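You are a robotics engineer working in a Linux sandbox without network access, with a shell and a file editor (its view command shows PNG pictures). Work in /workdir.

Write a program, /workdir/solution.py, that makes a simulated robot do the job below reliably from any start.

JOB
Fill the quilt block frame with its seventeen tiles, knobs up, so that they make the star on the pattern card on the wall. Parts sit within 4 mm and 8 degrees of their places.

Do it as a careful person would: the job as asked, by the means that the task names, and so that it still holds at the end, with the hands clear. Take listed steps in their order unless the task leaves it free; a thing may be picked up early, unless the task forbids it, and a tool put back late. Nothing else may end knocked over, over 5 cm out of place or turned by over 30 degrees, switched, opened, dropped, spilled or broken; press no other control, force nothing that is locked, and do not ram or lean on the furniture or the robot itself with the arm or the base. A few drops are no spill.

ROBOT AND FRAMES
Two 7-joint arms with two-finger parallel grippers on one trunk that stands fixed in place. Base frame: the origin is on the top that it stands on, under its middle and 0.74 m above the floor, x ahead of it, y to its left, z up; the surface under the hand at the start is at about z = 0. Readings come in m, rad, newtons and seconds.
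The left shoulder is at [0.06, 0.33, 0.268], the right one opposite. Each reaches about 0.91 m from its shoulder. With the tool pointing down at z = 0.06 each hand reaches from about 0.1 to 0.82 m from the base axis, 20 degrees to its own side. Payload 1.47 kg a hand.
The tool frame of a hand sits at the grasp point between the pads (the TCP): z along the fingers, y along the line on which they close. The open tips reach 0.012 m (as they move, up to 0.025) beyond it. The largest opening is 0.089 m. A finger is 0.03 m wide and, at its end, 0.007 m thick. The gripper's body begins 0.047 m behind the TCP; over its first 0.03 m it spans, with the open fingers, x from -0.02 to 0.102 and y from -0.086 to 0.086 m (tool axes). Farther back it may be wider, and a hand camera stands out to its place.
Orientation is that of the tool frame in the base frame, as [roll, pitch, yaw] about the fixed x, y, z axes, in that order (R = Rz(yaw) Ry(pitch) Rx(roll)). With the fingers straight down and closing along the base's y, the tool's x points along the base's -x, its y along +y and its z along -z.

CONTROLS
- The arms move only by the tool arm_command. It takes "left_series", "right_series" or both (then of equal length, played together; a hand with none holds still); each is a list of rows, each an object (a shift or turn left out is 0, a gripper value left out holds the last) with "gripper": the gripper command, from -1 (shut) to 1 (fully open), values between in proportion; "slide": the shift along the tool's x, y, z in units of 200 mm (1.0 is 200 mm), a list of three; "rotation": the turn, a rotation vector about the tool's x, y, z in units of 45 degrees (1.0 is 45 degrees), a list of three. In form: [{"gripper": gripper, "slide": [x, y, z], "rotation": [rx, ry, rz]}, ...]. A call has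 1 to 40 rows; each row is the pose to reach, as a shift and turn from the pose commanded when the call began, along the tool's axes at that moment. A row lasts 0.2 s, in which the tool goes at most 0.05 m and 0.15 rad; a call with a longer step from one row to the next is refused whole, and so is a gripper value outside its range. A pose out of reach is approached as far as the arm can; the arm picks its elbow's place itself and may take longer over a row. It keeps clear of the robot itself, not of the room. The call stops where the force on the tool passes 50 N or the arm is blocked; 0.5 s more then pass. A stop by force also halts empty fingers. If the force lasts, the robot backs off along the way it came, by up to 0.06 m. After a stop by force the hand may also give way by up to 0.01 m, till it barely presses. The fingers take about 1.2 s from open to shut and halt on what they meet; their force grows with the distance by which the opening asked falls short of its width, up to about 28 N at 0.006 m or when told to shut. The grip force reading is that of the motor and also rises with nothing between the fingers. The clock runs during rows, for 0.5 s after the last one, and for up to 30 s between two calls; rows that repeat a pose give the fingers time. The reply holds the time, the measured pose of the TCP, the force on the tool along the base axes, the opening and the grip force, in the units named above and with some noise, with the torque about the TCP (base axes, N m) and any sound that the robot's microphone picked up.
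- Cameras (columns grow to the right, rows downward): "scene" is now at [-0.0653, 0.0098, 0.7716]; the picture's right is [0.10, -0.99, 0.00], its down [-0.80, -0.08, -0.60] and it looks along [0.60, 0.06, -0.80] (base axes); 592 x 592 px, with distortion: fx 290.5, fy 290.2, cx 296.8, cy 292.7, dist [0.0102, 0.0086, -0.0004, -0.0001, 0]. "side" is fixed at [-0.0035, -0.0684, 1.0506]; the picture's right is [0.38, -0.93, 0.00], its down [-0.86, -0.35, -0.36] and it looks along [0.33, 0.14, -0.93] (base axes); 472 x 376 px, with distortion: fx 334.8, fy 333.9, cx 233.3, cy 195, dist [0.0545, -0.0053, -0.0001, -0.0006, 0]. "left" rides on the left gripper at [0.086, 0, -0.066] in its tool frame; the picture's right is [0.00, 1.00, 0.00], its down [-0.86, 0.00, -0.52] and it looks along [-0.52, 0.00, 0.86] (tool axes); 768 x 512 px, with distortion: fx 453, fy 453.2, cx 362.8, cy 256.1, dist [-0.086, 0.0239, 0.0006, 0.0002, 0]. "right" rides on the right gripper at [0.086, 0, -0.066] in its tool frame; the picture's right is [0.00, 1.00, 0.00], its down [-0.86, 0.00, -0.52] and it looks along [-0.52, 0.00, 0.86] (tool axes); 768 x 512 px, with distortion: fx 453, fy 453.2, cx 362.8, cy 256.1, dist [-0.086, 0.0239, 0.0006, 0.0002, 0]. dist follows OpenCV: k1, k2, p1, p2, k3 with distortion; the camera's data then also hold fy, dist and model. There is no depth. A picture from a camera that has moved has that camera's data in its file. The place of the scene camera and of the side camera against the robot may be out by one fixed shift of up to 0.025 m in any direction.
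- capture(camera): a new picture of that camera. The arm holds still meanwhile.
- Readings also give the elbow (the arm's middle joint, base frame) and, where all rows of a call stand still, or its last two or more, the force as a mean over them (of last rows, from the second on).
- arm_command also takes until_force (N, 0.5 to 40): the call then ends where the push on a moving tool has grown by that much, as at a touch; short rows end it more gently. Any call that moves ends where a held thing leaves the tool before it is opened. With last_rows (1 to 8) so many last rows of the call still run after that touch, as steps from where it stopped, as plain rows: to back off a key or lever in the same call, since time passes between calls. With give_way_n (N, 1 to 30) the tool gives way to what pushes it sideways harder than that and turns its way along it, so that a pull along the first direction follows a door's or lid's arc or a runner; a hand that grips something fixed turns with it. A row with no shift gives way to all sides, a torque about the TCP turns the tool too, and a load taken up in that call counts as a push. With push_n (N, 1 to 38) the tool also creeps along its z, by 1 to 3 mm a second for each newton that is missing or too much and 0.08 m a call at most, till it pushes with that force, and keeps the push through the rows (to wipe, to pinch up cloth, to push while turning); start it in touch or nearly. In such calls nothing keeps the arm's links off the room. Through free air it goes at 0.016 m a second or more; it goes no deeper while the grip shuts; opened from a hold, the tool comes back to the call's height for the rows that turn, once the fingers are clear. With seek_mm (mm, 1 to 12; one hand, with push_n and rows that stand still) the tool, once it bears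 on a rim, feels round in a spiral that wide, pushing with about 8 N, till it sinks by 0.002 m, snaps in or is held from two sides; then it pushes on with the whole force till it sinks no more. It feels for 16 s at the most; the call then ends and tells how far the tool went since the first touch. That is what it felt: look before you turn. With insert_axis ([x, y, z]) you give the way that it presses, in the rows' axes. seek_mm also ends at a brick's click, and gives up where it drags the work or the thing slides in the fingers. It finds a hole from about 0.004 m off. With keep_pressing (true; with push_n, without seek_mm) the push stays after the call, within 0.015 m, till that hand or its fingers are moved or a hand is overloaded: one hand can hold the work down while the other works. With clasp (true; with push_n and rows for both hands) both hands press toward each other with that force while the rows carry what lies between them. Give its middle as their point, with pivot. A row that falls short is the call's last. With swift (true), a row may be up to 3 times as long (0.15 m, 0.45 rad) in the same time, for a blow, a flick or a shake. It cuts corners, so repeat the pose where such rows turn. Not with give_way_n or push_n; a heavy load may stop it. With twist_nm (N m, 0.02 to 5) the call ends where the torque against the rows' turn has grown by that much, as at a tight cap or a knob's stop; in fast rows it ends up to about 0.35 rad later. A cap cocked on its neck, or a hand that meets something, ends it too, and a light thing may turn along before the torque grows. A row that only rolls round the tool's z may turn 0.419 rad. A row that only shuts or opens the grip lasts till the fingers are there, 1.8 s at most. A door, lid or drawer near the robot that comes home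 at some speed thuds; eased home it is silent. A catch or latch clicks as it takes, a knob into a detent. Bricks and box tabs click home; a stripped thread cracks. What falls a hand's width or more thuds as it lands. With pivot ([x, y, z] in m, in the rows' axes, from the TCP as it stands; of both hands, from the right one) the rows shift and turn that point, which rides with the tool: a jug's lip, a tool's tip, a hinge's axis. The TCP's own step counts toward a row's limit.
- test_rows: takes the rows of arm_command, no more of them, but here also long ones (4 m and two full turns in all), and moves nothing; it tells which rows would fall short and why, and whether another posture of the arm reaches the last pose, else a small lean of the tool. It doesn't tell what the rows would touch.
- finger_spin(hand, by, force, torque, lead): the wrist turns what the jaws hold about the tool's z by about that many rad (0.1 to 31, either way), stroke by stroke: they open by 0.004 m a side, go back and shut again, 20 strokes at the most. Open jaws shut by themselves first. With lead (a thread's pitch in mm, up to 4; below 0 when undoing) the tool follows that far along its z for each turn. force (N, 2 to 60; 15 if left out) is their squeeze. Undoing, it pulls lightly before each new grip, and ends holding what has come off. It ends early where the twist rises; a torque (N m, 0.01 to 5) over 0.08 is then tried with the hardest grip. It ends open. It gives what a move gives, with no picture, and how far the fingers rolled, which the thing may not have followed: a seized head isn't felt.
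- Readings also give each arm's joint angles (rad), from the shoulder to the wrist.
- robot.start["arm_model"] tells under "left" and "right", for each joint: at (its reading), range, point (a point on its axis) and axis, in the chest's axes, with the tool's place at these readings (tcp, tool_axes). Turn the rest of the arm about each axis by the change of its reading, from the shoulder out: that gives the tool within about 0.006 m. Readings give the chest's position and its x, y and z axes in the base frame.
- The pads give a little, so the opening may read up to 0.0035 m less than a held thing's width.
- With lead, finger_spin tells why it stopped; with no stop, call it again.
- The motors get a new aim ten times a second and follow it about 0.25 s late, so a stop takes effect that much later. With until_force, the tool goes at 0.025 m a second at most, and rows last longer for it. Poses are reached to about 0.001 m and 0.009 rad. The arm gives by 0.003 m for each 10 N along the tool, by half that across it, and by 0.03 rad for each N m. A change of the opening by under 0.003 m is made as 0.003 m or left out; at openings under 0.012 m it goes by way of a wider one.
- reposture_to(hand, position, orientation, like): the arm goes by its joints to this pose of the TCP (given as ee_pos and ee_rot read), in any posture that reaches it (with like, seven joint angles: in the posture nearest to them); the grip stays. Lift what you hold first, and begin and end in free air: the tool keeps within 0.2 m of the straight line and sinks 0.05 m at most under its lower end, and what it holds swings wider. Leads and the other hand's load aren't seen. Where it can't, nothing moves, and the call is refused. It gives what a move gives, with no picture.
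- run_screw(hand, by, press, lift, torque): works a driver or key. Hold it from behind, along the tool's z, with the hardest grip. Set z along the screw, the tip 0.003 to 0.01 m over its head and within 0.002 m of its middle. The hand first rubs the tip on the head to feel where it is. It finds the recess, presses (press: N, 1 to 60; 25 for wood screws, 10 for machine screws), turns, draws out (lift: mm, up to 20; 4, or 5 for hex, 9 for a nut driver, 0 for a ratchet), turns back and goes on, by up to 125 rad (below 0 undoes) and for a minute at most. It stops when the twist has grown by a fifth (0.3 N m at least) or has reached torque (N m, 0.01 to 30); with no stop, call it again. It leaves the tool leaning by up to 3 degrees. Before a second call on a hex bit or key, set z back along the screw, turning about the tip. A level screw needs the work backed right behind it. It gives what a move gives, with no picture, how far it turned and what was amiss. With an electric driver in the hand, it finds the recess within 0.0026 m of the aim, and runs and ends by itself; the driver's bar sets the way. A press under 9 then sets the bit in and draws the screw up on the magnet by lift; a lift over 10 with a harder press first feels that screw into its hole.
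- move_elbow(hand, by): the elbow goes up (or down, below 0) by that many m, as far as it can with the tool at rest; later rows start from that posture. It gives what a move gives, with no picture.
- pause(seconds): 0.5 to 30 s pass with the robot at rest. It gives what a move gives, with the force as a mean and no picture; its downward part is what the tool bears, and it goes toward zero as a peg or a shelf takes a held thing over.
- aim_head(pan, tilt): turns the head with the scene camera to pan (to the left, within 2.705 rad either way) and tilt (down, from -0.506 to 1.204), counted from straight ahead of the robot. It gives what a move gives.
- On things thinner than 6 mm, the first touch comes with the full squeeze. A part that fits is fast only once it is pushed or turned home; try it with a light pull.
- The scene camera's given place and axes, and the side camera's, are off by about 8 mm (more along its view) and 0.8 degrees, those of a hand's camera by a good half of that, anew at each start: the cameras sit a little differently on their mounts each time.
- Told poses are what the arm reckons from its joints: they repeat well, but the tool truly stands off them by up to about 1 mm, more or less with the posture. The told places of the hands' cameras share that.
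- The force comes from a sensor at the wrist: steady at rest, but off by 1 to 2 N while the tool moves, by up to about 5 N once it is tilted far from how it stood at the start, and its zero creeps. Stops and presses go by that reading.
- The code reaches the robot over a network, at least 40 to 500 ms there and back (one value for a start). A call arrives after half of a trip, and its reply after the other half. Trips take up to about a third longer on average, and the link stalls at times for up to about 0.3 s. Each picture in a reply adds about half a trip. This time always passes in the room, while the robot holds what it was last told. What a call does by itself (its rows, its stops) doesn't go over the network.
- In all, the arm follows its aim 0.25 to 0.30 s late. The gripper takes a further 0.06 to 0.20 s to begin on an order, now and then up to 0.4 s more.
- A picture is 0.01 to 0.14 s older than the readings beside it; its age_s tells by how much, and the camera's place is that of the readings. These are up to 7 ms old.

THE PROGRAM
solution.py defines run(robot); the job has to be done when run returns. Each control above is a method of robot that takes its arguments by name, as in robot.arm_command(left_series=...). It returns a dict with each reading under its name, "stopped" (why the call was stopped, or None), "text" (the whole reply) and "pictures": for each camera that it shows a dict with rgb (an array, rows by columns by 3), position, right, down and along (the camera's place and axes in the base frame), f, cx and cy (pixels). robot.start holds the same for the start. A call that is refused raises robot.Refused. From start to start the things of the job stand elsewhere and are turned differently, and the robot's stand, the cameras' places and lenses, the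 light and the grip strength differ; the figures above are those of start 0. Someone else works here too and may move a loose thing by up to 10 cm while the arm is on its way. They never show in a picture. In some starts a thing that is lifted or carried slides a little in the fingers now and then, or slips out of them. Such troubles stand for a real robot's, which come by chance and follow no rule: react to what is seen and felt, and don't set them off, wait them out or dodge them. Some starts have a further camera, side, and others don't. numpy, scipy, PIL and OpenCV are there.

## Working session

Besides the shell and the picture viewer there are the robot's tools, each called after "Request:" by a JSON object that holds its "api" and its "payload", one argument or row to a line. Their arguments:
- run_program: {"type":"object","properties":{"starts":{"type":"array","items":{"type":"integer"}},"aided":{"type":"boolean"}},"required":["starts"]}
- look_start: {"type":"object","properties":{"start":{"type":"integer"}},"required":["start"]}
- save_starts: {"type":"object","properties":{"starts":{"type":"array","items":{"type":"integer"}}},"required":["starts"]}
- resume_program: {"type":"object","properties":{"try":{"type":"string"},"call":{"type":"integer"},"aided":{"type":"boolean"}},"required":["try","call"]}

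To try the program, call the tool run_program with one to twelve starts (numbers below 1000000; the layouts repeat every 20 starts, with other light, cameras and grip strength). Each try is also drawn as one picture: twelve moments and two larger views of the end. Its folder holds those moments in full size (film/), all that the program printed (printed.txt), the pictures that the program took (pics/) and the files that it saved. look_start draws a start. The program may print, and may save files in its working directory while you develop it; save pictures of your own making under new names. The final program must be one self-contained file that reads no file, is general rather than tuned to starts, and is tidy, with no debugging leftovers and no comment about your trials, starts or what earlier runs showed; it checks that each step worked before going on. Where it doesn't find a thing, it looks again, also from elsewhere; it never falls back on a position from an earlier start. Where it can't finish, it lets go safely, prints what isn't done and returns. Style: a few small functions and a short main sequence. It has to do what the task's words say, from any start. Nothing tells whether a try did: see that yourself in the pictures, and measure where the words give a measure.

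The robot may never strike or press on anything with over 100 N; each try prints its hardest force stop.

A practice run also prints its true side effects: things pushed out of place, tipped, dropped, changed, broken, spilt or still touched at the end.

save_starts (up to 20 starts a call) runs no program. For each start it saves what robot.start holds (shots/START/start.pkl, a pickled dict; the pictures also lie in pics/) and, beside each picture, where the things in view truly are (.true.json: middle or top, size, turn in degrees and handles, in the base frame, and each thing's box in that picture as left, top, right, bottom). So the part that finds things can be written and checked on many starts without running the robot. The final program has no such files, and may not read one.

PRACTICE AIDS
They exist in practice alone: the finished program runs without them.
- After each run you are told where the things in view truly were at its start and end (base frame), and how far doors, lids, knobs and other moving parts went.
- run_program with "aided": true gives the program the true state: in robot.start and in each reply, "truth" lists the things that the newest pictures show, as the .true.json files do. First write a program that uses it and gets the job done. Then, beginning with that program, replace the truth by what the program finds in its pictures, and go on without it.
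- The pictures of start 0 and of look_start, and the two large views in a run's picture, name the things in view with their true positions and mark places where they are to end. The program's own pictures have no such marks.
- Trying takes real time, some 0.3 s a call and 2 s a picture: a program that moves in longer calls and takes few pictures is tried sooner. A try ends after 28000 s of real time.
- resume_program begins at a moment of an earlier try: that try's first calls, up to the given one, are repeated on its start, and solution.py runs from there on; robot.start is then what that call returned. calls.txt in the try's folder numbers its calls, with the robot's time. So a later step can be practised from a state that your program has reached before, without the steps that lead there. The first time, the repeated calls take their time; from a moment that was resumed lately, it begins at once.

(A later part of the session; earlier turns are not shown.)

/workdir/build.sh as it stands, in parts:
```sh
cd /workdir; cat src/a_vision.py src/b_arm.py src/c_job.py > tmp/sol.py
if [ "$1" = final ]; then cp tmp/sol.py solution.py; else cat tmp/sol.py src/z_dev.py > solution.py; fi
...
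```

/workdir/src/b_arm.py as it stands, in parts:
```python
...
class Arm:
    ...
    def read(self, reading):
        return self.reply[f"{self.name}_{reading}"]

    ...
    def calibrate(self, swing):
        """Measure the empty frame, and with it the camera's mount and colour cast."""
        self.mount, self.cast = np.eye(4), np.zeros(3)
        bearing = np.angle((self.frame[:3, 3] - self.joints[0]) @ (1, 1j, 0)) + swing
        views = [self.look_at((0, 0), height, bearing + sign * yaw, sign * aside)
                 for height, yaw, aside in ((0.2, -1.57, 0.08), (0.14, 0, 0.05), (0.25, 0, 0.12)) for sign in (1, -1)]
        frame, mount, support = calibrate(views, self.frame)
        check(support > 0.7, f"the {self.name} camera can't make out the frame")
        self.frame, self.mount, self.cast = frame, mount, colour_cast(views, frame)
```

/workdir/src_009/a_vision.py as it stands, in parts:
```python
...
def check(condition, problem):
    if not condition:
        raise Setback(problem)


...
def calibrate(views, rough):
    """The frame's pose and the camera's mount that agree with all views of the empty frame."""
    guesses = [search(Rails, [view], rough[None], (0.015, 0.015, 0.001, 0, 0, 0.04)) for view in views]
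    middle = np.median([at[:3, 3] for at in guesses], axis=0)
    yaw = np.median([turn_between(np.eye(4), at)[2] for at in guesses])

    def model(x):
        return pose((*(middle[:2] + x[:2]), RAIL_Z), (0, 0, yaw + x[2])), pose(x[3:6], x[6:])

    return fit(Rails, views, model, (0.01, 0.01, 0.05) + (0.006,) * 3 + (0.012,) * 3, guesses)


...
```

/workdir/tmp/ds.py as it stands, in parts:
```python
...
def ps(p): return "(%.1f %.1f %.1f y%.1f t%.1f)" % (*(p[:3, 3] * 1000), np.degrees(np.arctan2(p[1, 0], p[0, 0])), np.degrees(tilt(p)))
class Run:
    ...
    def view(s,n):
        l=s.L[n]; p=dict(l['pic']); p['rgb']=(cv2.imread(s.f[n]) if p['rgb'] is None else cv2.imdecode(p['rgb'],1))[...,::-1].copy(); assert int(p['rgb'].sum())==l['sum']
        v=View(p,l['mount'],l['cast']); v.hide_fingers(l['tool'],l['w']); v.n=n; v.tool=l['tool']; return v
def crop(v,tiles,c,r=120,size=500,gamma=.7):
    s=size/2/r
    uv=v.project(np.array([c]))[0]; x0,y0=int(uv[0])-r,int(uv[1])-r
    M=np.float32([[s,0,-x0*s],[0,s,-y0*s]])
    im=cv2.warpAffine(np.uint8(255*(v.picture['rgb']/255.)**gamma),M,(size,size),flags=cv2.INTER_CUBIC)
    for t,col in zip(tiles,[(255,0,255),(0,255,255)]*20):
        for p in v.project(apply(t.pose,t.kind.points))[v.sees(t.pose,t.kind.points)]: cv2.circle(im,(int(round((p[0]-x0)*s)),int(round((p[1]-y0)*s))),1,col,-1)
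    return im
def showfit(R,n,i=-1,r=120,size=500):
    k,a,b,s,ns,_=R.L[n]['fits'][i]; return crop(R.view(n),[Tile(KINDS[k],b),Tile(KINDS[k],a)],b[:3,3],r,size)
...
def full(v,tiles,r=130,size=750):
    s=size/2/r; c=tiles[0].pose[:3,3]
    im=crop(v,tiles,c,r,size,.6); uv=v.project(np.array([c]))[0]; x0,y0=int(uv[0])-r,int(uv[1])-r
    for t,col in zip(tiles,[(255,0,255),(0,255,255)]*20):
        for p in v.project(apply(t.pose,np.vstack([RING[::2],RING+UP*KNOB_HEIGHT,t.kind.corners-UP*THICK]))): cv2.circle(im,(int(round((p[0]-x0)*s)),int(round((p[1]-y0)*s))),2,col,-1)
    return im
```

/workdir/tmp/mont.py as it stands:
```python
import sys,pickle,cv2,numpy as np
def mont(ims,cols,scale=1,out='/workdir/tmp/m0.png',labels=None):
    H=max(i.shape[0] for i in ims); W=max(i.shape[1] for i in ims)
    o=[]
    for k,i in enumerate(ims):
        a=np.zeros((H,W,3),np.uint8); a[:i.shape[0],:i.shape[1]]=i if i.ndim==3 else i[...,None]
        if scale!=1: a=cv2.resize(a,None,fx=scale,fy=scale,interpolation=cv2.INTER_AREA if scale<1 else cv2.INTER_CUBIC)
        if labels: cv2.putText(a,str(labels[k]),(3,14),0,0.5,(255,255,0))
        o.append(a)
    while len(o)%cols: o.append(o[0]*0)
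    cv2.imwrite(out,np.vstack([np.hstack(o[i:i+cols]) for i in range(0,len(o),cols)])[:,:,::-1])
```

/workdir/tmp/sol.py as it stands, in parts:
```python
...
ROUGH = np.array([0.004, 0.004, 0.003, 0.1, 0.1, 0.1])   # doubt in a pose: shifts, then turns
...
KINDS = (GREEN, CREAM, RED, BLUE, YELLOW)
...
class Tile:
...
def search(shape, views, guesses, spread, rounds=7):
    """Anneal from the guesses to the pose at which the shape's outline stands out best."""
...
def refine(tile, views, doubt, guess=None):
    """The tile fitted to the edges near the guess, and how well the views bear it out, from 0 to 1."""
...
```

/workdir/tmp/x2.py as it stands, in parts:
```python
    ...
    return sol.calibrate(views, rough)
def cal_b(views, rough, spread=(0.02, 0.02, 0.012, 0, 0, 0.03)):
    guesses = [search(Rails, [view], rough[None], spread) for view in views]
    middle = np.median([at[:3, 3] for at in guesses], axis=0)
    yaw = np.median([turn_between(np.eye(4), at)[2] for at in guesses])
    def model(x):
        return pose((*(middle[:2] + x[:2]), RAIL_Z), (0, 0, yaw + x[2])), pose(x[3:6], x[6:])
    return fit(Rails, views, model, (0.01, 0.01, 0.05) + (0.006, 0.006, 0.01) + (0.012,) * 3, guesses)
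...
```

```bash
cd /workdir && cp -r src src_012 && python3 - <<'E'
import re
p='src/a_vision.py'; s=open(p).read()
s=s.replace("(0.015, 0.015, 0.001, 0, 0, 0.04)","(0.02, 0.02, 0.012, 0, 0, 0.03)")
s=s.replace("(0.01, 0.01, 0.05) + (0.006,) * 3 + (0.012,) * 3","(0.01, 0.01, 0.05, 0.006, 0.006, 0.01, 0.012, 0.012, 0.012)")
open(p,'w').write(s)
p='src/b_arm.py'; s=open(p).read()
s=s.replace('check(support > 0.7, f"the {self.name} camera','check(support > 0.85, f"the {self.name} camera')
open(p,'w').write(s)
E
sh build.sh; cd tmp; cat sum.sh ctx.sh; sh sum.sh 012; for s in 53 56; do echo == $s; awk '/PICK .* yellow/{f=1} f' ../runs/012_start$s/out.txt | cut -c1-170 | sed 's/\[[^]]*\] F/F/' | head -32; done
```

```text
for d in /workdir/runs/$1_start*; do echo "== $(basename $d) $(grep -c PICK $d/out.txt) picks, $(grep END $d/out.txt) $(grep CAL $d/out.txt | awk '{printf "%s %s %s %.2f | ",$3,$4,$6,$13}')"; grep -E "SETBACK|SURVEY|INSPECT|Error" $d/out.txt | sed -E 's/^ *[0-9]+ SURVEY ([0-9]+ \+ [0-9]+).*/[\1]/; s/SETBACK //; s/INSPECT //' | cut -c1-90 | tr '\n' ';'; echo; done
# ctx.sh run pattern before after [nth]
f=/workdir/runs/$1/out.txt; n=$(grep -nE "$2" $f | sed -n "${5:-1}p" | cut -d: -f1); sed -n "$((n-$3)),$((n+$4))p" $f | sed -E 's/\[[^]]*\] F/F/; s/ clk [0-9.]+//; s/ +/ /g; s/stopped in row ([0-9]+) \([a-z]+ hand\): /STOP\1 /; s/on the tool changed.*//' | cut -c1-${W:-150}
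== 012_start41 18 picks,  585 END (339.7 -99.5 y0.1 0.96 | (339.7 -100.4 y-0.0 0.96 | 
[17 + 0];ggggccccbbbbrrrry;
== 012_start51 17 picks,  556 END (339.7 -99.7 y0.1 0.94 | (339.7 -100.1 y-0.1 0.96 | 
[17 + 0];ggggccccbbbbrrrry;
== 012_start53 18 picks,  668 END (340.2 -0.2 y-0.0 0.96 | (339.6 -0.0 y-0.0 0.96 | 
[17 + 0];a red triangle needs a straighter grip;ggggccccbbbbrr---;[3 + 14];ggggccccbbbbrrrry;
== 012_start54 19 picks,  722 END (296.4 -95.9 y-0.5 0.29 | (290.8 -101.0 y0.4 0.29 | (289.1 -100.3 y0.0 0.96 | (289.6 -100.3 y0.0 0.96 | 
the left camera can't make out the frame;the left camera can't make out the frame;[17 + 0];a green square is not seen where it was;-----------------;[17 + 0];a cream triangle needs a straighter grip;ggggcc-----------;[11 + 6];ggggccccbbbbrrrry;
== 012_start56 17 picks,  557 END (338.8 -0.0 y0.0 0.98 | (339.8 -0.7 y-0.0 0.95 | 
[17 + 0];ggggccccbbbbrrrry;
== 012_start57 22 picks,  848 END (339.9 50.1 y-0.1 0.92 | (340.0 50.1 y-0.1 0.96 | 
[17 + 0];the right arm fell short: stopped in row 6 (right hand): the held thing left the tool; the;-----------------;[17 + 0];a green square needs a straighter grip;gg---------------;[15 + 2];a blue triangle won't go into its seat;ggggccccbb-------;[7 + 10];the fingers missed the knob of a blue triangle;ggggcc-cbb-------;[8 + 9];ggggccccbbbbrrrry;
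== 012_start58 17 picks,  597 END (339.5 0.1 y0.0 0.95 | (339.6 -0.2 y0.0 0.97 | 
[17 + 0];ggggccccbbbbrrrry;
== 012_start59 17 picks,  530 END (339.3 99.2 y-0.1 0.97 | (340.0 99.9 y-0.1 0.97 | 
[17 + 0];ggggccccbbbbrrrry;
== 53
PICK left yellow square (435.4 210.0 17.8 y90.1 t0.5) seat (0.0 0.0 1.3 y0.0 t0.0) grip (0.0 -0.0 27.0 y-120.0 t0.0) (0.0 -0.0 27.0 y-120.0 t0.0)
 636     post l (434.4 209.9 129.6 y-29.8 t0.6) F [0.6, -0.8, -0.6] w 0.0275 clk 613.0  
 637     look 106
 637       refine yello 1 (435.4 210.0 17.8 y90.1 t0.5) -> (435.6 209.9 18.3 y90.0 t0.1) 1.00
 638     cmd3 l (435.8 210.3 70.1 y-29.7 t0.1) F [0.6, -0.7, -0.1] w 0.0275 clk 614.4  
 639     cmd9 l (435.6 210.0 45.1 y-29.8 t0.2) F [0.4, -0.5, -0.6] w 0.0275 clk 616.9  
 641     cmd1 l (435.7 210.1 45.0 y-29.8 t0.2) F [0.6, -0.5, -0.8] w 0.0127 clk 618.3  
 643     cmd6 l (436.0 210.1 97.5 y-29.8 t0.2) F [0.6, -1.1, -1.3] w 0.0127 clk 620.1  
 645     post l (340.2 -0.4 96.6 y-30.0 t0.1) F [0.8, -0.7, -1.3] w 0.0127 clk 621.6  
 646     look 107
 646       refine yello 1 (340.2 -0.4 69.6 y90.0 t0.1) -> (340.3 -0.7 70.5 y89.8 t0.4) 1.00
 646   HELD (-0.0 -0.0 27.0 y-120.0 t0.0) -> (0.2 0.2 26.1 y-119.8 t0.4)
 647     cmd1 l (340.0 -0.8 96.3 y-29.6 t0.6) F [0.6, -1.0, -1.2] w 0.0127 clk 622.6  
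 651     cmd17 l (339.9 -0.5 52.8 y-29.6 t0.5) F [0.4, -0.5, -0.3] w 0.0127 clk 626.6 stopped in row 17 (left hand): the 
 653     cmd1 l (340.0 -0.3 53.4 y-29.6 t0.5) F [0.3, -0.9, -1.3] w 0.0127 clk 627.5  
 654     cmd1 l (340.0 -0.3 53.4 y-29.6 t0.5) F [0.1, -0.6, -0.7] w 0.028 clk 628.7  
 655     cmd3 l (339.7 -0.2 84.1 y-29.6 t0.6) F [0.5, -0.8, -0.8] w 0.028 clk 629.9  
 656     cmd5 l (339.9 0.0 138.7 y-29.6 t0.6) F [0.2, -0.8, -0.6] w 0.028 clk 631.6  
 657     look 108
 [y -0.1 0.2 y-0.1 s1.00] 657     cmd1 l (339.9 0.0 138.4 y-29.6 t0.5) F [0.3, -1.0, -0.4] w 0.028 clk 632.6  
 658     cmd1 r (419.6 -359.8 275.2 y0.0 t0.2) F [0.6, 0.7, 0.1] w 0.0275 clk 633.4  
 659     post l (312.4 -38.4 250.2 y-126.1 t0.3) F [0.3, -0.6, -0.8] w 0.028 clk 636.0  
 660     look 109
 662     post l (373.1 -34.0 249.7 y-45.7 t0.1) F [0.7, -0.7, -0.7] w 0.028 clk 638.4  
 662     look 110
 664     post l (379.0 25.8 250.2 y34.6 t0.1) F [0.4, -0.8, -0.4] w 0.028 clk 640.9  
 665     look 111
 [g 0.3 0.3 y0.2 s1.00] [g -0.1 0.4 y0.2 s1.00] [g -0.0 -0.2 y-0.3 s0.98] [g 0.5 0.4 y0.1 s1.00] [c 0.3 0.0 y-0.1 s0.98] [c -0.2 0.2 y-0.0 s0.96] [c -0.1 0.3 y-0.0 s0.98]
INSPECT ggggccccbbbbrrrry
 666     cmd1 l (379.0 25.7 250.2 y34.4 t0.1) F [0.5, -0.7, -0.6] w 0.028 clk 642.6  
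 667     cmd1 r (419.6 -359.9 275.2 y0.0 t0.2) F [0.6, 0.7, 0.2] w 0.0275 clk 643.4  
 668     post l (419.7 360.0 275.1 y0.2 t0.2) F [0.4, -0.7, -0.7] w 0.028 clk 645.8  
== 56
PICK left yellow square (434.7 209.8 19.5 y180.0 t0.3) seat (0.0 0.0 1.3 y0.0 t0.0) grip (-0.0 -0.0 27.0 y150.0 t0.0) (-0.0 -0.0 27.0 y150.0 t0.0)
 524     post l (435.3 208.7 131.4 y-29.9 t0.4) F [0.3, 0.4, -0.5] w 0.0277 clk 485.6  
 525     look 72
 525       refine yello 1 (434.7 209.8 19.5 y180.0 t0.3) -> (434.1 209.7 18.9 y-179.9 t0.2) 1.00
 526     cmd4 l (434.0 209.4 70.7 y-29.8 t0.2) F [0.2, 0.6, -0.1] w 0.0277 clk 488.1  
 528     cmd9 l (434.3 209.7 45.9 y-29.8 t0.2) F [0.3, 0.6, 0.1] w 0.0277 clk 490.6  
 529     cmd1 l (434.4 209.7 46.0 y-29.8 t0.2) F [0.0, 0.3, 0.4] w 0.0129 clk 492.0  
 531     cmd6 l (433.5 209.8 97.3 y-29.8 t0.2) F [0.4, 0.3, -0.8] w 0.0129 clk 493.9  
 533     post l (338.5 -0.2 96.9 y-29.8 t0.1) F [-0.1, 0.6, -1.0] w 0.0129 clk 495.4  
 534     look 73
 534       refine yello 1 (338.5 -0.3 69.9 y-179.8 t0.1) -> (338.1 -1.2 70.4 y-179.9 t0.1) 0.98
 534   HELD (-0.0 -0.0 27.0 y150.0 t0.0) -> (0.2 1.0 26.5 y150.1 t0.2)
 535     cmd1 l (338.9 1.3 96.7 y-29.8 t0.1) F [0.0, 0.6, -0.8] w 0.0129 clk 496.5  
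 540     cmd17 l (339.5 0.5 53.8 y-29.8 t0.1) F [-0.2, 0.7, 0.0] w 0.0129 clk 500.5 stopped in row 17 (left hand): the 
 542     cmd1 l (339.3 0.6 54.5 y-29.8 t0.1) F [0.0, 0.4, -1.0] w 0.0129 clk 501.4  
 543     cmd1 l (339.3 0.5 54.6 y-29.8 t0.1) F [0.0, 0.3, -0.6] w 0.0281 clk 502.6  
 544     cmd3 l (339.1 0.7 85.4 y-29.8 t0.2) F [0.2, 0.5, -0.2] w 0.0281 clk 503.9  
 545     cmd5 l (339.5 1.1 140.5 y-29.8 t0.2) F [0.0, 0.4, -0.4] w 0.0281 clk 505.6  
 545     look 74
 [y -0.3 -0.2 y-0.3 s1.00] 546     cmd1 l (339.6 1.0 140.1 y-29.8 t0.2) F [0.1, 0.3, -0.3] w 0.0281 clk 506.6  
 546     cmd1 r (420.1 -360.6 275.1 y-0.1 t0.3) F [-0.3, -0.3, -0.4] w 0.0281 clk 507.5  
 548     post l (311.8 -38.1 250.0 y-126.2 t0.2) F [0.2, 0.3, -0.7] w 0.0281 clk 510.1  
 549     look 75
 550     post l (372.1 -33.5 250.0 y-45.7 t0.1) F [0.2, 0.6, -0.4] w 0.0281 clk 512.6  
 551     look 76
 553     post l (377.5 26.5 250.0 y34.3 t0.2) F [0.2, 0.2, -0.3] w 0.0281 clk 515.0  
 553     look 77
 [g 0.3 0.2 y0.2 s1.00] [g -0.3 -0.1 y-0.1 s1.00] [g -0.4 -0.2 y0.1 s1.00] [g 0.4 -0.1 y0.1 s1.00] [c -0.9 0.8 y0.5 s0.98] [c -1.2 0.1 y-0.1 s0.96] [c -0.3 -0.2 y0.1 s0.9
INSPECT ggggccccbbbbrrrry
 555     cmd1 l (377.5 26.4 250.1 y34.2 t0.2) F [0.1, 0.2, -0.3] w 0.0281 clk 516.9  
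 556     cmd1 r (420.1 -360.6 275.1 y-0.1 t0.3) F [-0.3, -0.2, -0.2] w 0.0281 clk 517.7  
 557     post l (419.2 360.6 274.9 y0.2 t0.2) F [0.1, 0.4, -0.5] w 0.0281 clk 520.2  
```

```bash
cd /workdir/tmp; sh ctx.sh 012_start57 "won't go" 52 14
```

```text
 455 look 82
 [b 0.2 0.5 y0.1 s1.00] 455 
PICK right blue triangle (464.7 -256.8 18.6 y-31.4 t1.0) seat (-33.3 66.7 1.3 y45.0 t0.0) grip (-0.0 0.0 27.0 y30.0 t0.0) (-0.0 0.0 27.0 y30.0 t0.0)
 457 post r (463.8 -256.6 131.2 y-1.4 t1.0) F [0.3, 0.1, 0.4] w 0.0275 
 458 look 83
 458 refine blue 1 (464.7 -256.8 18.6 y-31.4 t1.0) -> (464.5 -257.0 18.8 y-31.8 t0.6) 1.00
 459 cmd3 r (464.8 -256.7 71.6 y-1.9 t0.9) F [0.4, -0.3, 0.5] w 0.0275 
 461 cmd9 r (464.5 -257.3 45.6 y-1.9 t0.8) F [0.2, -0.2, 0.3] w 0.0275 
 462 cmd1 r (464.6 -257.2 45.6 y-1.9 t0.8) F [0.3, -0.1, 0.3] w 0.0128 
 464 cmd6 r (464.4 -257.4 97.5 y-1.9 t0.8) F [0.7, -0.2, 0.2] w 0.0128 
 467 post r (309.1 112.8 96.9 y74.6 t0.2) F [0.5, 0.0, 0.2] w 0.0128 
 468 look 84
 468 refine blue 1 (309.1 112.7 69.9 y44.6 t0.2) -> (308.8 113.0 69.9 y44.6 t0.5) 1.00
 468 HELD (0.0 -0.0 27.0 y30.0 t0.0) -> (0.2 -0.4 27.0 y30.0 t0.2)
 470 cmd1 r (309.0 112.8 96.9 y74.7 t0.3) F [0.4, -0.1, 0.1] w 0.0128 
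 474 cmd17 r (308.8 113.4 53.8 y74.6 t0.3) F [0.2, -0.4, 0.8] w 0.0128 STOP17 the force 
 475 cmd3 r (306.6 117.2 54.5 y74.7 t0.2) F [0.2, -1.1, 0.4] w 0.0128 
 477 cmd1 r (306.6 117.2 54.5 y74.7 t0.2) F [0.4, -0.3, 0.1] w 0.0275 
 477 cmd3 r (306.7 116.7 84.7 y74.7 t0.3) F [0.4, -0.5, 0.2] w 0.0275 
 479 cmd5 r (307.0 117.1 140.2 y74.7 t0.3) F [0.2, -0.1, 0.1] w 0.0275 
 480 look 85
 [b -0.4 0.1 y0.1 s1.00] 480 
PICK right blue triangle (382.8 -386.9 18.1 y-121.3 t2.7) seat (-66.7 -33.3 1.3 y135.0 t0.0) grip (0.0 -0.0 27.0 y-165.0 t0.0) (0.0 -0.0 27.0 y-165.0 
 482 post r (382.3 -391.6 129.9 y73.7 t2.6) F [0.5, -0.1, 0.4] w 0.0275 
 483 look 86
 483 refine blue 1 (382.8 -386.9 18.1 y-121.3 t2.7) -> (383.2 -386.2 18.0 y-121.4 t2.3) 1.00
 484 cmd4 r (383.2 -388.1 69.1 y73.7 t2.3) F [0.5, -0.1, 0.2] w 0.0275 
 486 cmd9 r (383.4 -387.5 45.3 y73.7 t2.2) F [0.6, -0.3, 0.3] w 0.0275 
 487 cmd1 r (383.3 -387.4 45.3 y73.7 t2.2) F [0.6, -0.3, 0.2] w 0.0128 
 489 cmd6 r (383.4 -387.1 98.6 y73.7 t2.2) F [0.7, -0.4, 0.2] w 0.0128 
 495 post r (276.0 18.5 97.0 y-29.9 t0.0) F [0.3, -0.4, 0.1] w 0.0128 
 496 look 87
 496 refine blue 1 (276.0 18.5 70.0 y135.1 t0.0) -> (277.9 17.8 69.2 y133.3 t1.0) 0.85
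 496 refine blue 1 (276.0 18.5 70.0 y135.1 t0.0) -> (276.9 17.9 67.9 y133.5 t2.6) 1.00
 496 HELD (-0.0 -0.0 27.0 y-165.0 t0.0) -> (1.0 0.1 29.1 y-163.4 t2.6)
 497 cmd1 r (274.2 18.4 99.4 y-28.4 t2.7) F [0.5, -0.4, 0.5] w 0.0128 
 501 cmd17 r (275.3 18.6 66.3 y-28.5 t2.7) F [0.3, -0.3, 0.5] w 0.0128 STOP14 the force 
 503 cmd4 r (274.6 18.6 99.5 y-28.5 t2.7) F [0.5, -0.2, 0.4] w 0.0128 
 503 look 88
 503 refine blue 1 (275.6 19.3 72.5 y136.5 t2.7) -> (277.4 18.6 71.4 y136.6 t1.7) 0.84
 503 refine blue 1 (275.6 19.3 72.5 y136.5 t2.7) -> (276.7 19.2 70.6 y135.9 t1.6) 0.88
 503 HELD (-0.0 -0.0 27.0 y-165.0 t0.0) -> (0.9 -0.3 28.9 y-164.2 t2.4)
 504 cmd1 r (274.6 19.0 99.1 y-29.4 t2.2) F [0.4, -0.4, 0.3] w 0.0128 
 508 cmd17 r (273.8 19.1 66.3 y-29.4 t2.2) F [0.0, -0.4, 0.4] w 0.0128 STOP14 the force 
 510 cmd4 r (273.8 18.6 99.1 y-29.4 t2.2) F [0.7, -0.4, 0.5] w 0.0128 
 511 look 89
 511 refine blue 1 (274.8 18.6 72.1 y135.6 t2.2) -> (276.5 18.4 71.4 y136.5 t1.5) 0.88
 511 HELD (-0.0 -0.0 27.0 y-165.0 t0.0) -> (1.5 -0.6 27.7 y-165.9 t1.0)
 512 cmd1 r (274.1 18.8 98.0 y-30.9 t1.1) F [0.4, -0.4, 0.1] w 0.0128 
 516 cmd17 r (274.9 19.4 65.8 y-30.9 t1.1) F [0.4, -0.3, 0.4] w 0.0128 STOP13 the force 
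 518 cmd4 r (274.4 18.5 97.9 y-30.9 t1.1) F [0.3, -0.1, 0.2] w 0.0128 
 518 
SETBACK a blue triangle won't go into its seat
 521 post r (339.4 -290.2 97.2 y14.9 t0.1) F [0.4, -0.1, 0.3] w 0.0128 
 523 cmd1 l (420.2 410.6 275.0 y0.1 t0.1) F [0.1, 0.0, -0.3] w 0.0275 
 527 cmd25 r (339.6 -289.7 53.7 y14.9 t0.1) F [0.3, 0.1, 0.4] w 0.0128 STOP17 the force 
 529 cmd1 r (339.6 -289.6 53.7 y14.9 t0.1) F [0.2, 0.1, 0.4] w 0.0275 
 530 cmd3 r (339.5 -289.7 84.2 y14.9 t0.1) F [0.3, -0.3, 0.5] w 0.0275 
 531 cmd5 r (339.5 -289.7 140.1 y14.9 t0.2) F [0.4, 0.0, 0.3] w 0.0275 
 532 post r (313.3 87.3 249.9 y126.0 t0.3) F [0.3, -0.3, 0.4] w 0.0275 
 533 look 90
 535 post r (372.2 84.2 250.0 y46.1 t0.2) F [0.3, -0.3, 0.5] w 0.0275 
 536 look 91
 537 post r (378.9 23.3 249.4 y-34.7 t0.2) F [0.3, -0.5, 0.4] w 0.0275 
 538 look 92
 [g -0.7 0.4 y-0.1 s0.99] [g 0.2 0.5 y-0.1 s1.00] [g -0.2 -0.4 y0.0 s1.00] [g 0.6 -0.1 y0.1 s1.00] [c 0.1 -0.4 y0.3 s0.98] [c 0.3 0.1 y-0.0 s1.00] [c 
INSPECT ggggccccbb-------
```

```bash
cd /workdir/tmp; sh ctx.sh 012_start57 "missed the knob" 12 16; grep -n "PICK\|INSPECT" ../runs/012_start57/out.txt | cut -c1-175
```

```text
 568 refine red t 3 (541.6 349.5 13.0 y-104.4 t19.9) -> (540.8 349.6 15.4 y-105.9 t15.4) 0.98
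 568 refine yello 3 (434.5 259.9 16.3 y179.6 t1.3) -> (434.7 260.6 17.4 y-180.0 t0.4) 0.91
 568 SURVEY 7 + 10 b(337.6 -289.9 19.8 y178.1 t0.6) b(506.7 482.2 19.2 y59.6 t0.9) r(404.9 -139.8 19.0 y135.1 t1.0) r(292.5 -168.7 19.8 y76.2 t2.3) r(
 569 
PICK right blue triangle (337.6 -289.9 19.8 y178.1 t0.6) seat (-66.7 -33.3 1.3 y135.0 t0.0) grip (0.0 -0.0 27.0 y-120.0 t0.0) (0.0 -0.0 27.0 y-120.0 t
 571 post r (338.6 -290.8 131.9 y58.0 t0.6) F [0.2, -0.4, 0.6] w 0.0275 
 572 look 105
 572 refine blue 1 (337.6 -289.9 19.8 y178.1 t0.6) -> (337.7 -289.7 19.4 y177.9 t0.7) 1.00
 573 cmd4 r (337.5 -290.7 70.8 y58.0 t0.7) F [0.1, -0.5, 0.6] w 0.0275 
 575 cmd9 r (337.9 -290.2 46.5 y58.0 t0.6) F [0.4, 0.0, 0.3] w 0.0275 
 576 cmd1 r (337.9 -290.2 46.4 y58.0 t0.6) F [0.5, 0.0, 0.5] w 0.0 
 576 
SETBACK the fingers missed the knob of a blue triangle
 577 cmd1 l (419.5 409.8 274.8 y0.1 t0.2) F [0.1, 0.3, -0.2] w 0.0275 
 578 cmd1 r (337.8 -290.2 46.4 y58.0 t0.6) F [0.4, 0.1, 0.6] w 0.0281 
 578 cmd3 r (337.7 -291.2 76.7 y58.0 t0.6) F [0.4, -0.2, 0.6] w 0.0281 
 580 cmd5 r (337.5 -291.3 131.7 y58.0 t0.6) F [0.4, -0.3, 0.6] w 0.0281 
 581 post r (312.7 87.2 249.8 y126.0 t0.0) F [0.2, 0.0, 0.7] w 0.0281 
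 582 look 106
 584 post r (372.8 83.1 249.9 y45.8 t0.1) F [-0.4, -0.2, 0.9] w 0.0281 
 585 look 107
 586 post r (378.1 23.4 250.5 y-34.3 t0.2) F [0.2, 0.0, 0.5] w 0.0281 
 587 look 108
 [g -0.6 0.6 y0.1 s0.88] [g 0.0 0.7 y0.1 s0.86] [g -0.1 -0.2 y0.2 s0.96] [g 0.6 0.1 y0.1 s0.94] [c 0.3 -0.2 y0.4 s0.93] [c 0.2 0.3 y-0.0 s0.87] [c 0.9
INSPECT ggggcc-cbb-------
 590 post r (418.5 -310.4 274.5 y0.1 t0.4) F [0.5, -0.1, 0.4] w 0.0281 
 592 post l (473.0 479.4 250.1 y167.4 t0.2) F [0.2, -0.1, 0.0] w 0.0275 
 593 look 109
 597 post l (473.3 291.6 249.7 y-169.9 t0.1) F [0.4, 0.3, -0.1] w 0.0275 
77:PICK right green square (475.2 -139.6 19.6 y-90.0 t0.9) seat (75.0 75.0 1.3 y0.0 t0.0) grip (-0.0 -0.0 27.0 y135.0 t0.0) (-0.0 -0.0 27.0 y135.0 t0.0)
98:INSPECT -----------------
145:PICK right green square (475.7 -139.7 19.0 y-0.1 t2.9) seat (75.0 75.0 1.3 y0.0 t0.0) grip (-0.0 0.0 27.0 y30.0 t0.0) (-0.0 0.0 27.0 y30.0 t0.0)
165:PICK right green square (360.0 -302.4 18.7 y-105.2 t0.4) seat (-75.0 75.0 1.3 y90.0 t0.0) grip (-0.0 0.0 27.0 y90.0 t0.0) (-0.0 0.0 27.0 y90.0 t0.0)
185:PICK right green square (188.3 -301.4 15.8 y-87.1 t16.3) seat (-75.0 -75.0 1.3 y180.0 t0.0) grip (0.0 8.7 28.3 y90.0 t40.1) (0.0 8.7 28.3 y90.0 t40.1)
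208:INSPECT gg---------------
252:PICK right green square (347.0 -270.0 18.5 y-74.9 t0.9) seat (-75.0 -75.0 1.3 y180.0 t0.0) grip (-0.0 0.0 27.0 y75.0 t0.0) (-0.0 0.0 27.0 y75.0 t0.0)
272:PICK right green square (275.7 -372.7 18.2 y-88.8 t1.0) seat (75.0 -75.0 1.3 y-90.0 t0.0) grip (0.3 0.9 27.7 y75.0 t5.7) (0.3 0.9 27.7 y75.0 t5.7)
293:PICK left cream triangle (329.6 265.3 18.7 y-0.2 t1.2) seat (83.3 0.0 1.3 y0.0 t0.0) grip (0.0 0.0 27.0 y-30.0 t0.0) (0.0 0.0 27.0 y-30.0 t0.0)
313:PICK left cream triangle (213.3 265.2 19.2 y136.7 t0.2) seat (0.0 83.3 1.3 y90.0 t0.0) grip (-3.2 -0.8 28.6 y-165.0 t17.2) (-3.2 -0.8 28.6 y-165.0 t17.2)
333:PICK left cream triangle (179.0 466.2 17.1 y-136.2 t7.7) seat (-83.3 0.0 1.3 y180.0 t0.0) grip (-4.6 -0.0 28.8 y180.0 t22.9) (-4.6 -0.0 28.8 y180.0 t22.9)
353:PICK left cream triangle (360.0 509.4 18.7 y90.9 t1.5) seat (-0.0 -83.3 1.3 y-90.0 t0.0) grip (0.0 0.0 27.0 y-45.0 t0.0) (0.0 0.0 27.0 y-45.0 t0.0)
374:PICK right blue triangle (182.2 -141.8 13.2 y34.5 t16.5) seat (66.7 33.3 1.3 y-45.0 t0.0) grip (1.5 1.5 28.2 y45.0 t11.5) (1.5 1.5 28.2 y45.0 t11.5)
394:PICK right blue triangle (464.7 -256.8 18.6 y-31.4 t1.0) seat (-33.3 66.7 1.3 y45.0 t0.0) grip (-0.0 0.0 27.0 y30.0 t0.0) (-0.0 0.0 27.0 y30.0 t0.0)
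414:PICK right blue triangle (382.8 -386.9 18.1 y-121.3 t2.7) seat (-66.7 -33.3 1.3 y135.0 t0.0) grip (0.0 -0.0 27.0 y-165.0 t0.0) (0.0 -0.0 27.0 y-165.0 t0.0)
458:INSPECT ggggccccbb-------
494:PICK right blue triangle (337.6 -289.9 19.8 y178.1 t0.6) seat (-66.7 -33.3 1.3 y135.0 t0.0) grip (0.0 -0.0 27.0 y-120.0 t0.0) (0.0 -0.0 27.0 y-120.0 t0.0)
514:INSPECT ggggcc-cbb-------
552:PICK left cream triangle (255.7 52.2 28.7 y-178.5 t2.5) seat (-83.3 0.0 1.3 y180.0 t0.0) grip (-0.0 -0.0 27.0 y120.0 t0.0) (-0.0 -0.0 27.0 y120.0 t0.0)
576:PICK right blue triangle (274.6 -222.2 20.0 y178.8 t3.4) seat (-66.7 -33.3 1.3 y135.0 t0.0) grip (-0.8 -0.5 27.7 y-150.0 t5.7) (-0.8 -0.5 27.7 y-150.0 t5.7)
603:PICK left blue triangle (506.4 482.5 19.1 y59.8 t2.5) seat (33.3 -66.7 1.3 y-135.0 t0.0) grip (-0.0 0.0 27.0 y15.0 t0.0) (-0.0 0.0 27.0 y15.0 t0.0)
624:PICK right red triangle (404.6 -139.7 19.6 y134.9 t0.2) seat (66.7 -33.3 1.3 y45.0 t0.0) grip (0.0 0.0 27.0 y-60.0 t0.0) (0.0 0.0 27.0 y-60.0 t0.0)
644:PICK right red triangle (291.6 -168.7 19.8 y75.9 t1.9) seat (33.3 66.7 1.3 y135.0 t0.0) grip (0.0 0.0 27.0 y-60.0 t0.0) (0.0 0.0 27.0 y-60.0 t0.0)
665:PICK left red triangle (540.9 349.4 14.1 y-105.9 t17.8) seat (-66.7 33.3 1.3 y-135.0 t0.0) grip (-0.0 -0.0 27.0 y105.0 t0.0) (-0.0 -0.0 27.0 y105.0 t0.0)
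686:PICK right red triangle (468.7 -343.9 18.0 y-89.0 t1.1) seat (-33.3 -66.7 1.3 y-45.0 t0.0) grip (-0.0 0.0 27.0 y90.0 t0.0) (-0.0 0.0 27.0 y90.0 t0.0)
707:PICK left yellow square (435.0 260.5 17.7 y-89.9 t0.1) seat (0.0 0.0 1.3 y0.0 t0.0) grip (-0.0 0.0 27.0 y60.0 t0.0) (-0.0 0.0 27.0 y60.0 t0.0)
735:INSPECT ggggccccbbbbrrrry
```

```bash
cd /workdir/tmp; cat > x3.py <<'E'
from ds import *
R=Run('012_start57')
ims=[showfit(R,87,-1,200,560),showfit(R,89,-1,200,560)]
for n in (90,91,106,107): ims.append(crop(R.view(n),[],np.array([.27,.04,.026]),110,560))
mont(ims,3,1)
E
python3 x3.py; sed -n '333,352p' ../runs/012_start57/out.txt | sed -E 's/\[[^]]*\] F/F/' | cut -c1-130; sed -n '457p;513p' ../runs/012_start57/out.txt
```

```text
PICK left cream triangle (179.0 466.2 17.1 y-136.2 t7.7) seat (-83.3 0.0 1.3 y180.0 t0.0) grip (-4.6 -0.0 28.8 y180.0 t22.9) (-4.6
 383     post l (187.6 486.4 127.9 y41.4 t18.8) F [0.7, 0.3, 0.2] w 0.0275 clk 356.5  
 385     look 74
 385       refine cream 1 (179.0 466.2 17.1 y-136.2 t7.7) -> (179.8 465.6 16.4 y-136.4 t8.2) 1.00
 385     cmd3 l (182.9 474.1 69.6 y41.4 t17.2) F [0.5, 0.2, 0.3] w 0.0275 clk 357.9  
 387     cmd9 l (178.7 467.8 45.9 y41.6 t17.1) F [0.3, 0.4, 0.3] w 0.0275 clk 360.3  
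 388     cmd1 l (178.7 467.7 45.9 y41.6 t17.1) F [0.3, 0.4, 0.4] w 0.0128 clk 361.7  
 390     cmd6 l (178.6 467.9 105.2 y41.6 t17.1) F [0.2, 0.4, 0.1] w 0.0128 clk 363.5  
 393     post l (264.7 49.6 98.9 y-0.1 t22.8) F [0.8, 0.5, 0.0] w 0.0128 clk 366.2  
 394     look 75
 394       refine cream 1 (260.2 49.6 70.1 y180.0 t0.1) -> (260.4 49.1 69.6 y-179.9 t0.8) 0.91
 394   HELD (7.0 -0.0 28.3 y180.0 t22.9) -> (7.4 0.5 28.7 y179.8 t22.2)
 395     cmd1 l (264.6 50.8 99.9 y0.1 t22.3) F [0.6, 0.4, -0.3] w 0.0128 clk 367.2  
 400     cmd17 l (264.4 50.3 56.4 y0.1 t22.3) F [0.3, 0.1, 0.6] w 0.0128 clk 371.1 stopped in row 17 (left hand): the force on the
 402     cmd3 l (260.8 50.6 57.5 y0.1 t22.0) F [3.4, 0.5, -1.0] w 0.0128 clk 372.4  
 403     cmd1 l (259.3 50.5 57.3 y0.1 t22.0) F [0.4, 0.1, -0.1] w 0.0275 clk 373.6  
 404     cmd3 l (270.4 50.3 84.7 y0.2 t22.0) F [0.4, 0.1, -0.6] w 0.0275 clk 374.8  
 405     cmd5 l (282.1 50.1 137.8 y0.2 t22.0) F [0.5, -0.2, -0.3] w 0.0275 clk 376.5  
 406     look 76
 [c -0.1 0.4 y-0.1 s1.00] 406 
 [g -0.7 0.4 y-0.1 s0.99] [g 0.2 0.5 y-0.1 s1.00] [g -0.2 -0.4 y0.0 s1.00] [g 0.6 -0.1 y0.1 s1.00] [c 0.1 -0.4 y0.3 s0.98] [c 0.3 0.1 y-0.0 s1.00] [c 0.7 2.5 y1.0 s1.00] [c 0.3 -0.1 y0.0 s1.00] [b 0.5 1.0 y0.2 s1.00] [b -0.1 1.0 y-0.1 s1.00] [b 2.4 2.2 y0.3 s0.00] [b 0.2 1.0 y-0.1 s0.00] [r 3.7 -2.3 y0.3 s0.00] [r 1.5 2.7 y-0.0 s0.00] [r -1.2 2.6 y1.1 s0.00] [r -2.2 -4.1 y-0.1 s0.00] [y 2.4 2.7 y-0.6 s0.00] 539 
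 [g -0.6 0.6 y0.1 s0.88] [g 0.0 0.7 y0.1 s0.86] [g -0.1 -0.2 y0.2 s0.96] [g 0.6 0.1 y0.1 s0.94] [c 0.3 -0.2 y0.4 s0.93] [c 0.2 0.3 y-0.0 s0.87] [c 0.9 2.4 y1.1 s0.88] [c 0.6 0.2 y0.2 s0.89] [b 0.5 1.2 y0.3 s0.89] [b -0.1 1.1 y0.4 s0.78] [b 1.8 2.2 y1.2 s0.00] [b 0.3 1.6 y-0.1 s0.00] [r 3.9 -2.0 y0.2 s0.00] [r 1.4 2.6 y0.2 s0.00] [r -0.9 2.6 y1.3 s0.00] [r -2.1 -4.1 y0.0 s0.00] [y 1.7 2.2 y-2.0 s0.00] 588 
```

View /workdir/tmp/m0.png

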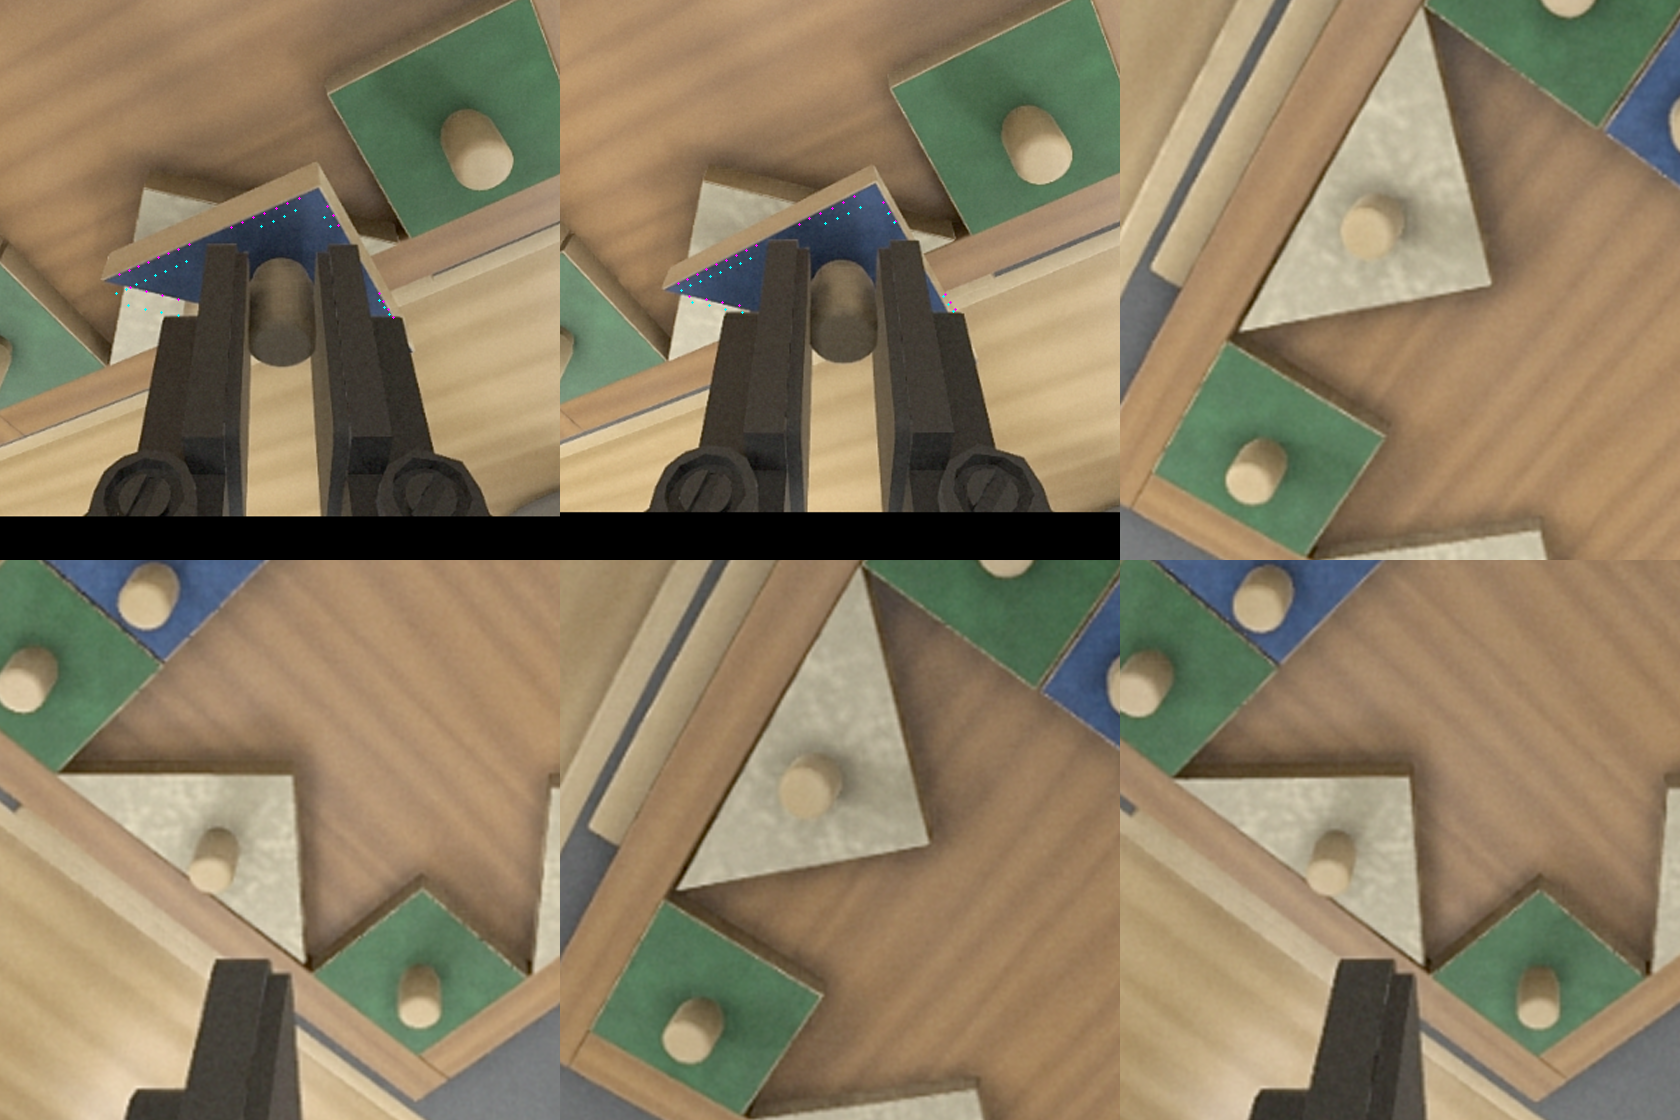

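```bash
cd /workdir/tmp; cat > x3.py <<'E'
from ds import *
R=Run('012_start57')
ims=[]
for n in (84,87,88,89):
    k,a,b,s,ns,_=R.L[n]['fits'][-1]; v=R.view(n); T=Tile(KINDS[k],a)
    res=[]
    for i in range(6):
        t,s=refine(T,[v],3*ROUGH,search(T.kind,[v],a[None],2*ROUGH)); res.append((s,t)); print(n,ps(np.linalg.inv(np.linalg.inv(t.pose)@v.tool)),s)
    ims.append(full(v,[max(res,key=lambda r:r[0])[1],Tile(KINDS[k],b)],120,750))
mont(ims,2,1)
E
python3 x3.py
```

```text
84 (-0.3 -2.2 31.0 y34.1 t10.1) 0.9285714285714286
84 (-0.3 -1.8 30.3 y33.0 t8.0) 0.9655172413793104
84 (-0.3 -2.2 31.0 y34.1 t10.1) 0.9285714285714286
84 (-0.3 -2.2 31.0 y34.1 t10.1) 0.9285714285714286
84 (-0.3 -2.2 31.0 y34.0 t10.1) 0.9285714285714286
84 (-0.3 -2.2 31.0 y34.0 t10.1) 0.9285714285714286
87 (-1.0 0.2 31.9 y-162.8 t2.5) 1.0
87 (-1.0 0.2 31.9 y-162.8 t2.5) 1.0
87 (-1.0 0.2 31.9 y-162.8 t2.4) 1.0
87 (-1.0 0.2 31.9 y-162.8 t2.5) 1.0
87 (-1.0 0.2 31.9 y-162.8 t2.5) 1.0
87 (-1.0 0.2 31.9 y-162.8 t2.4) 1.0
88 (-2.0 -0.1 32.4 y-163.1 t6.6) 1.0
88 (-2.0 -0.1 32.4 y-163.2 t6.6) 1.0
88 (-2.1 -0.1 32.4 y-163.1 t6.6) 1.0
88 (-2.1 -0.1 32.4 y-163.1 t6.6) 1.0
88 (-2.1 -0.1 32.4 y-163.1 t6.6) 1.0
88 (-2.1 -0.1 32.4 y-163.1 t6.5) 1.0
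89 (0.4 -0.4 28.4 y-166.0 t6.2) 1.0
89 (-1.9 -0.6 31.1 y-163.8 t9.0) 1.0
89 (-2.0 -0.6 31.2 y-163.7 t9.0) 1.0
89 (0.4 -0.4 28.4 y-165.9 t6.2) 1.0
89 (0.4 -0.4 28.4 y-166.0 t6.1) 1.0
89 (-2.0 -0.6 31.2 y-163.7 t9.1) 1.0
```

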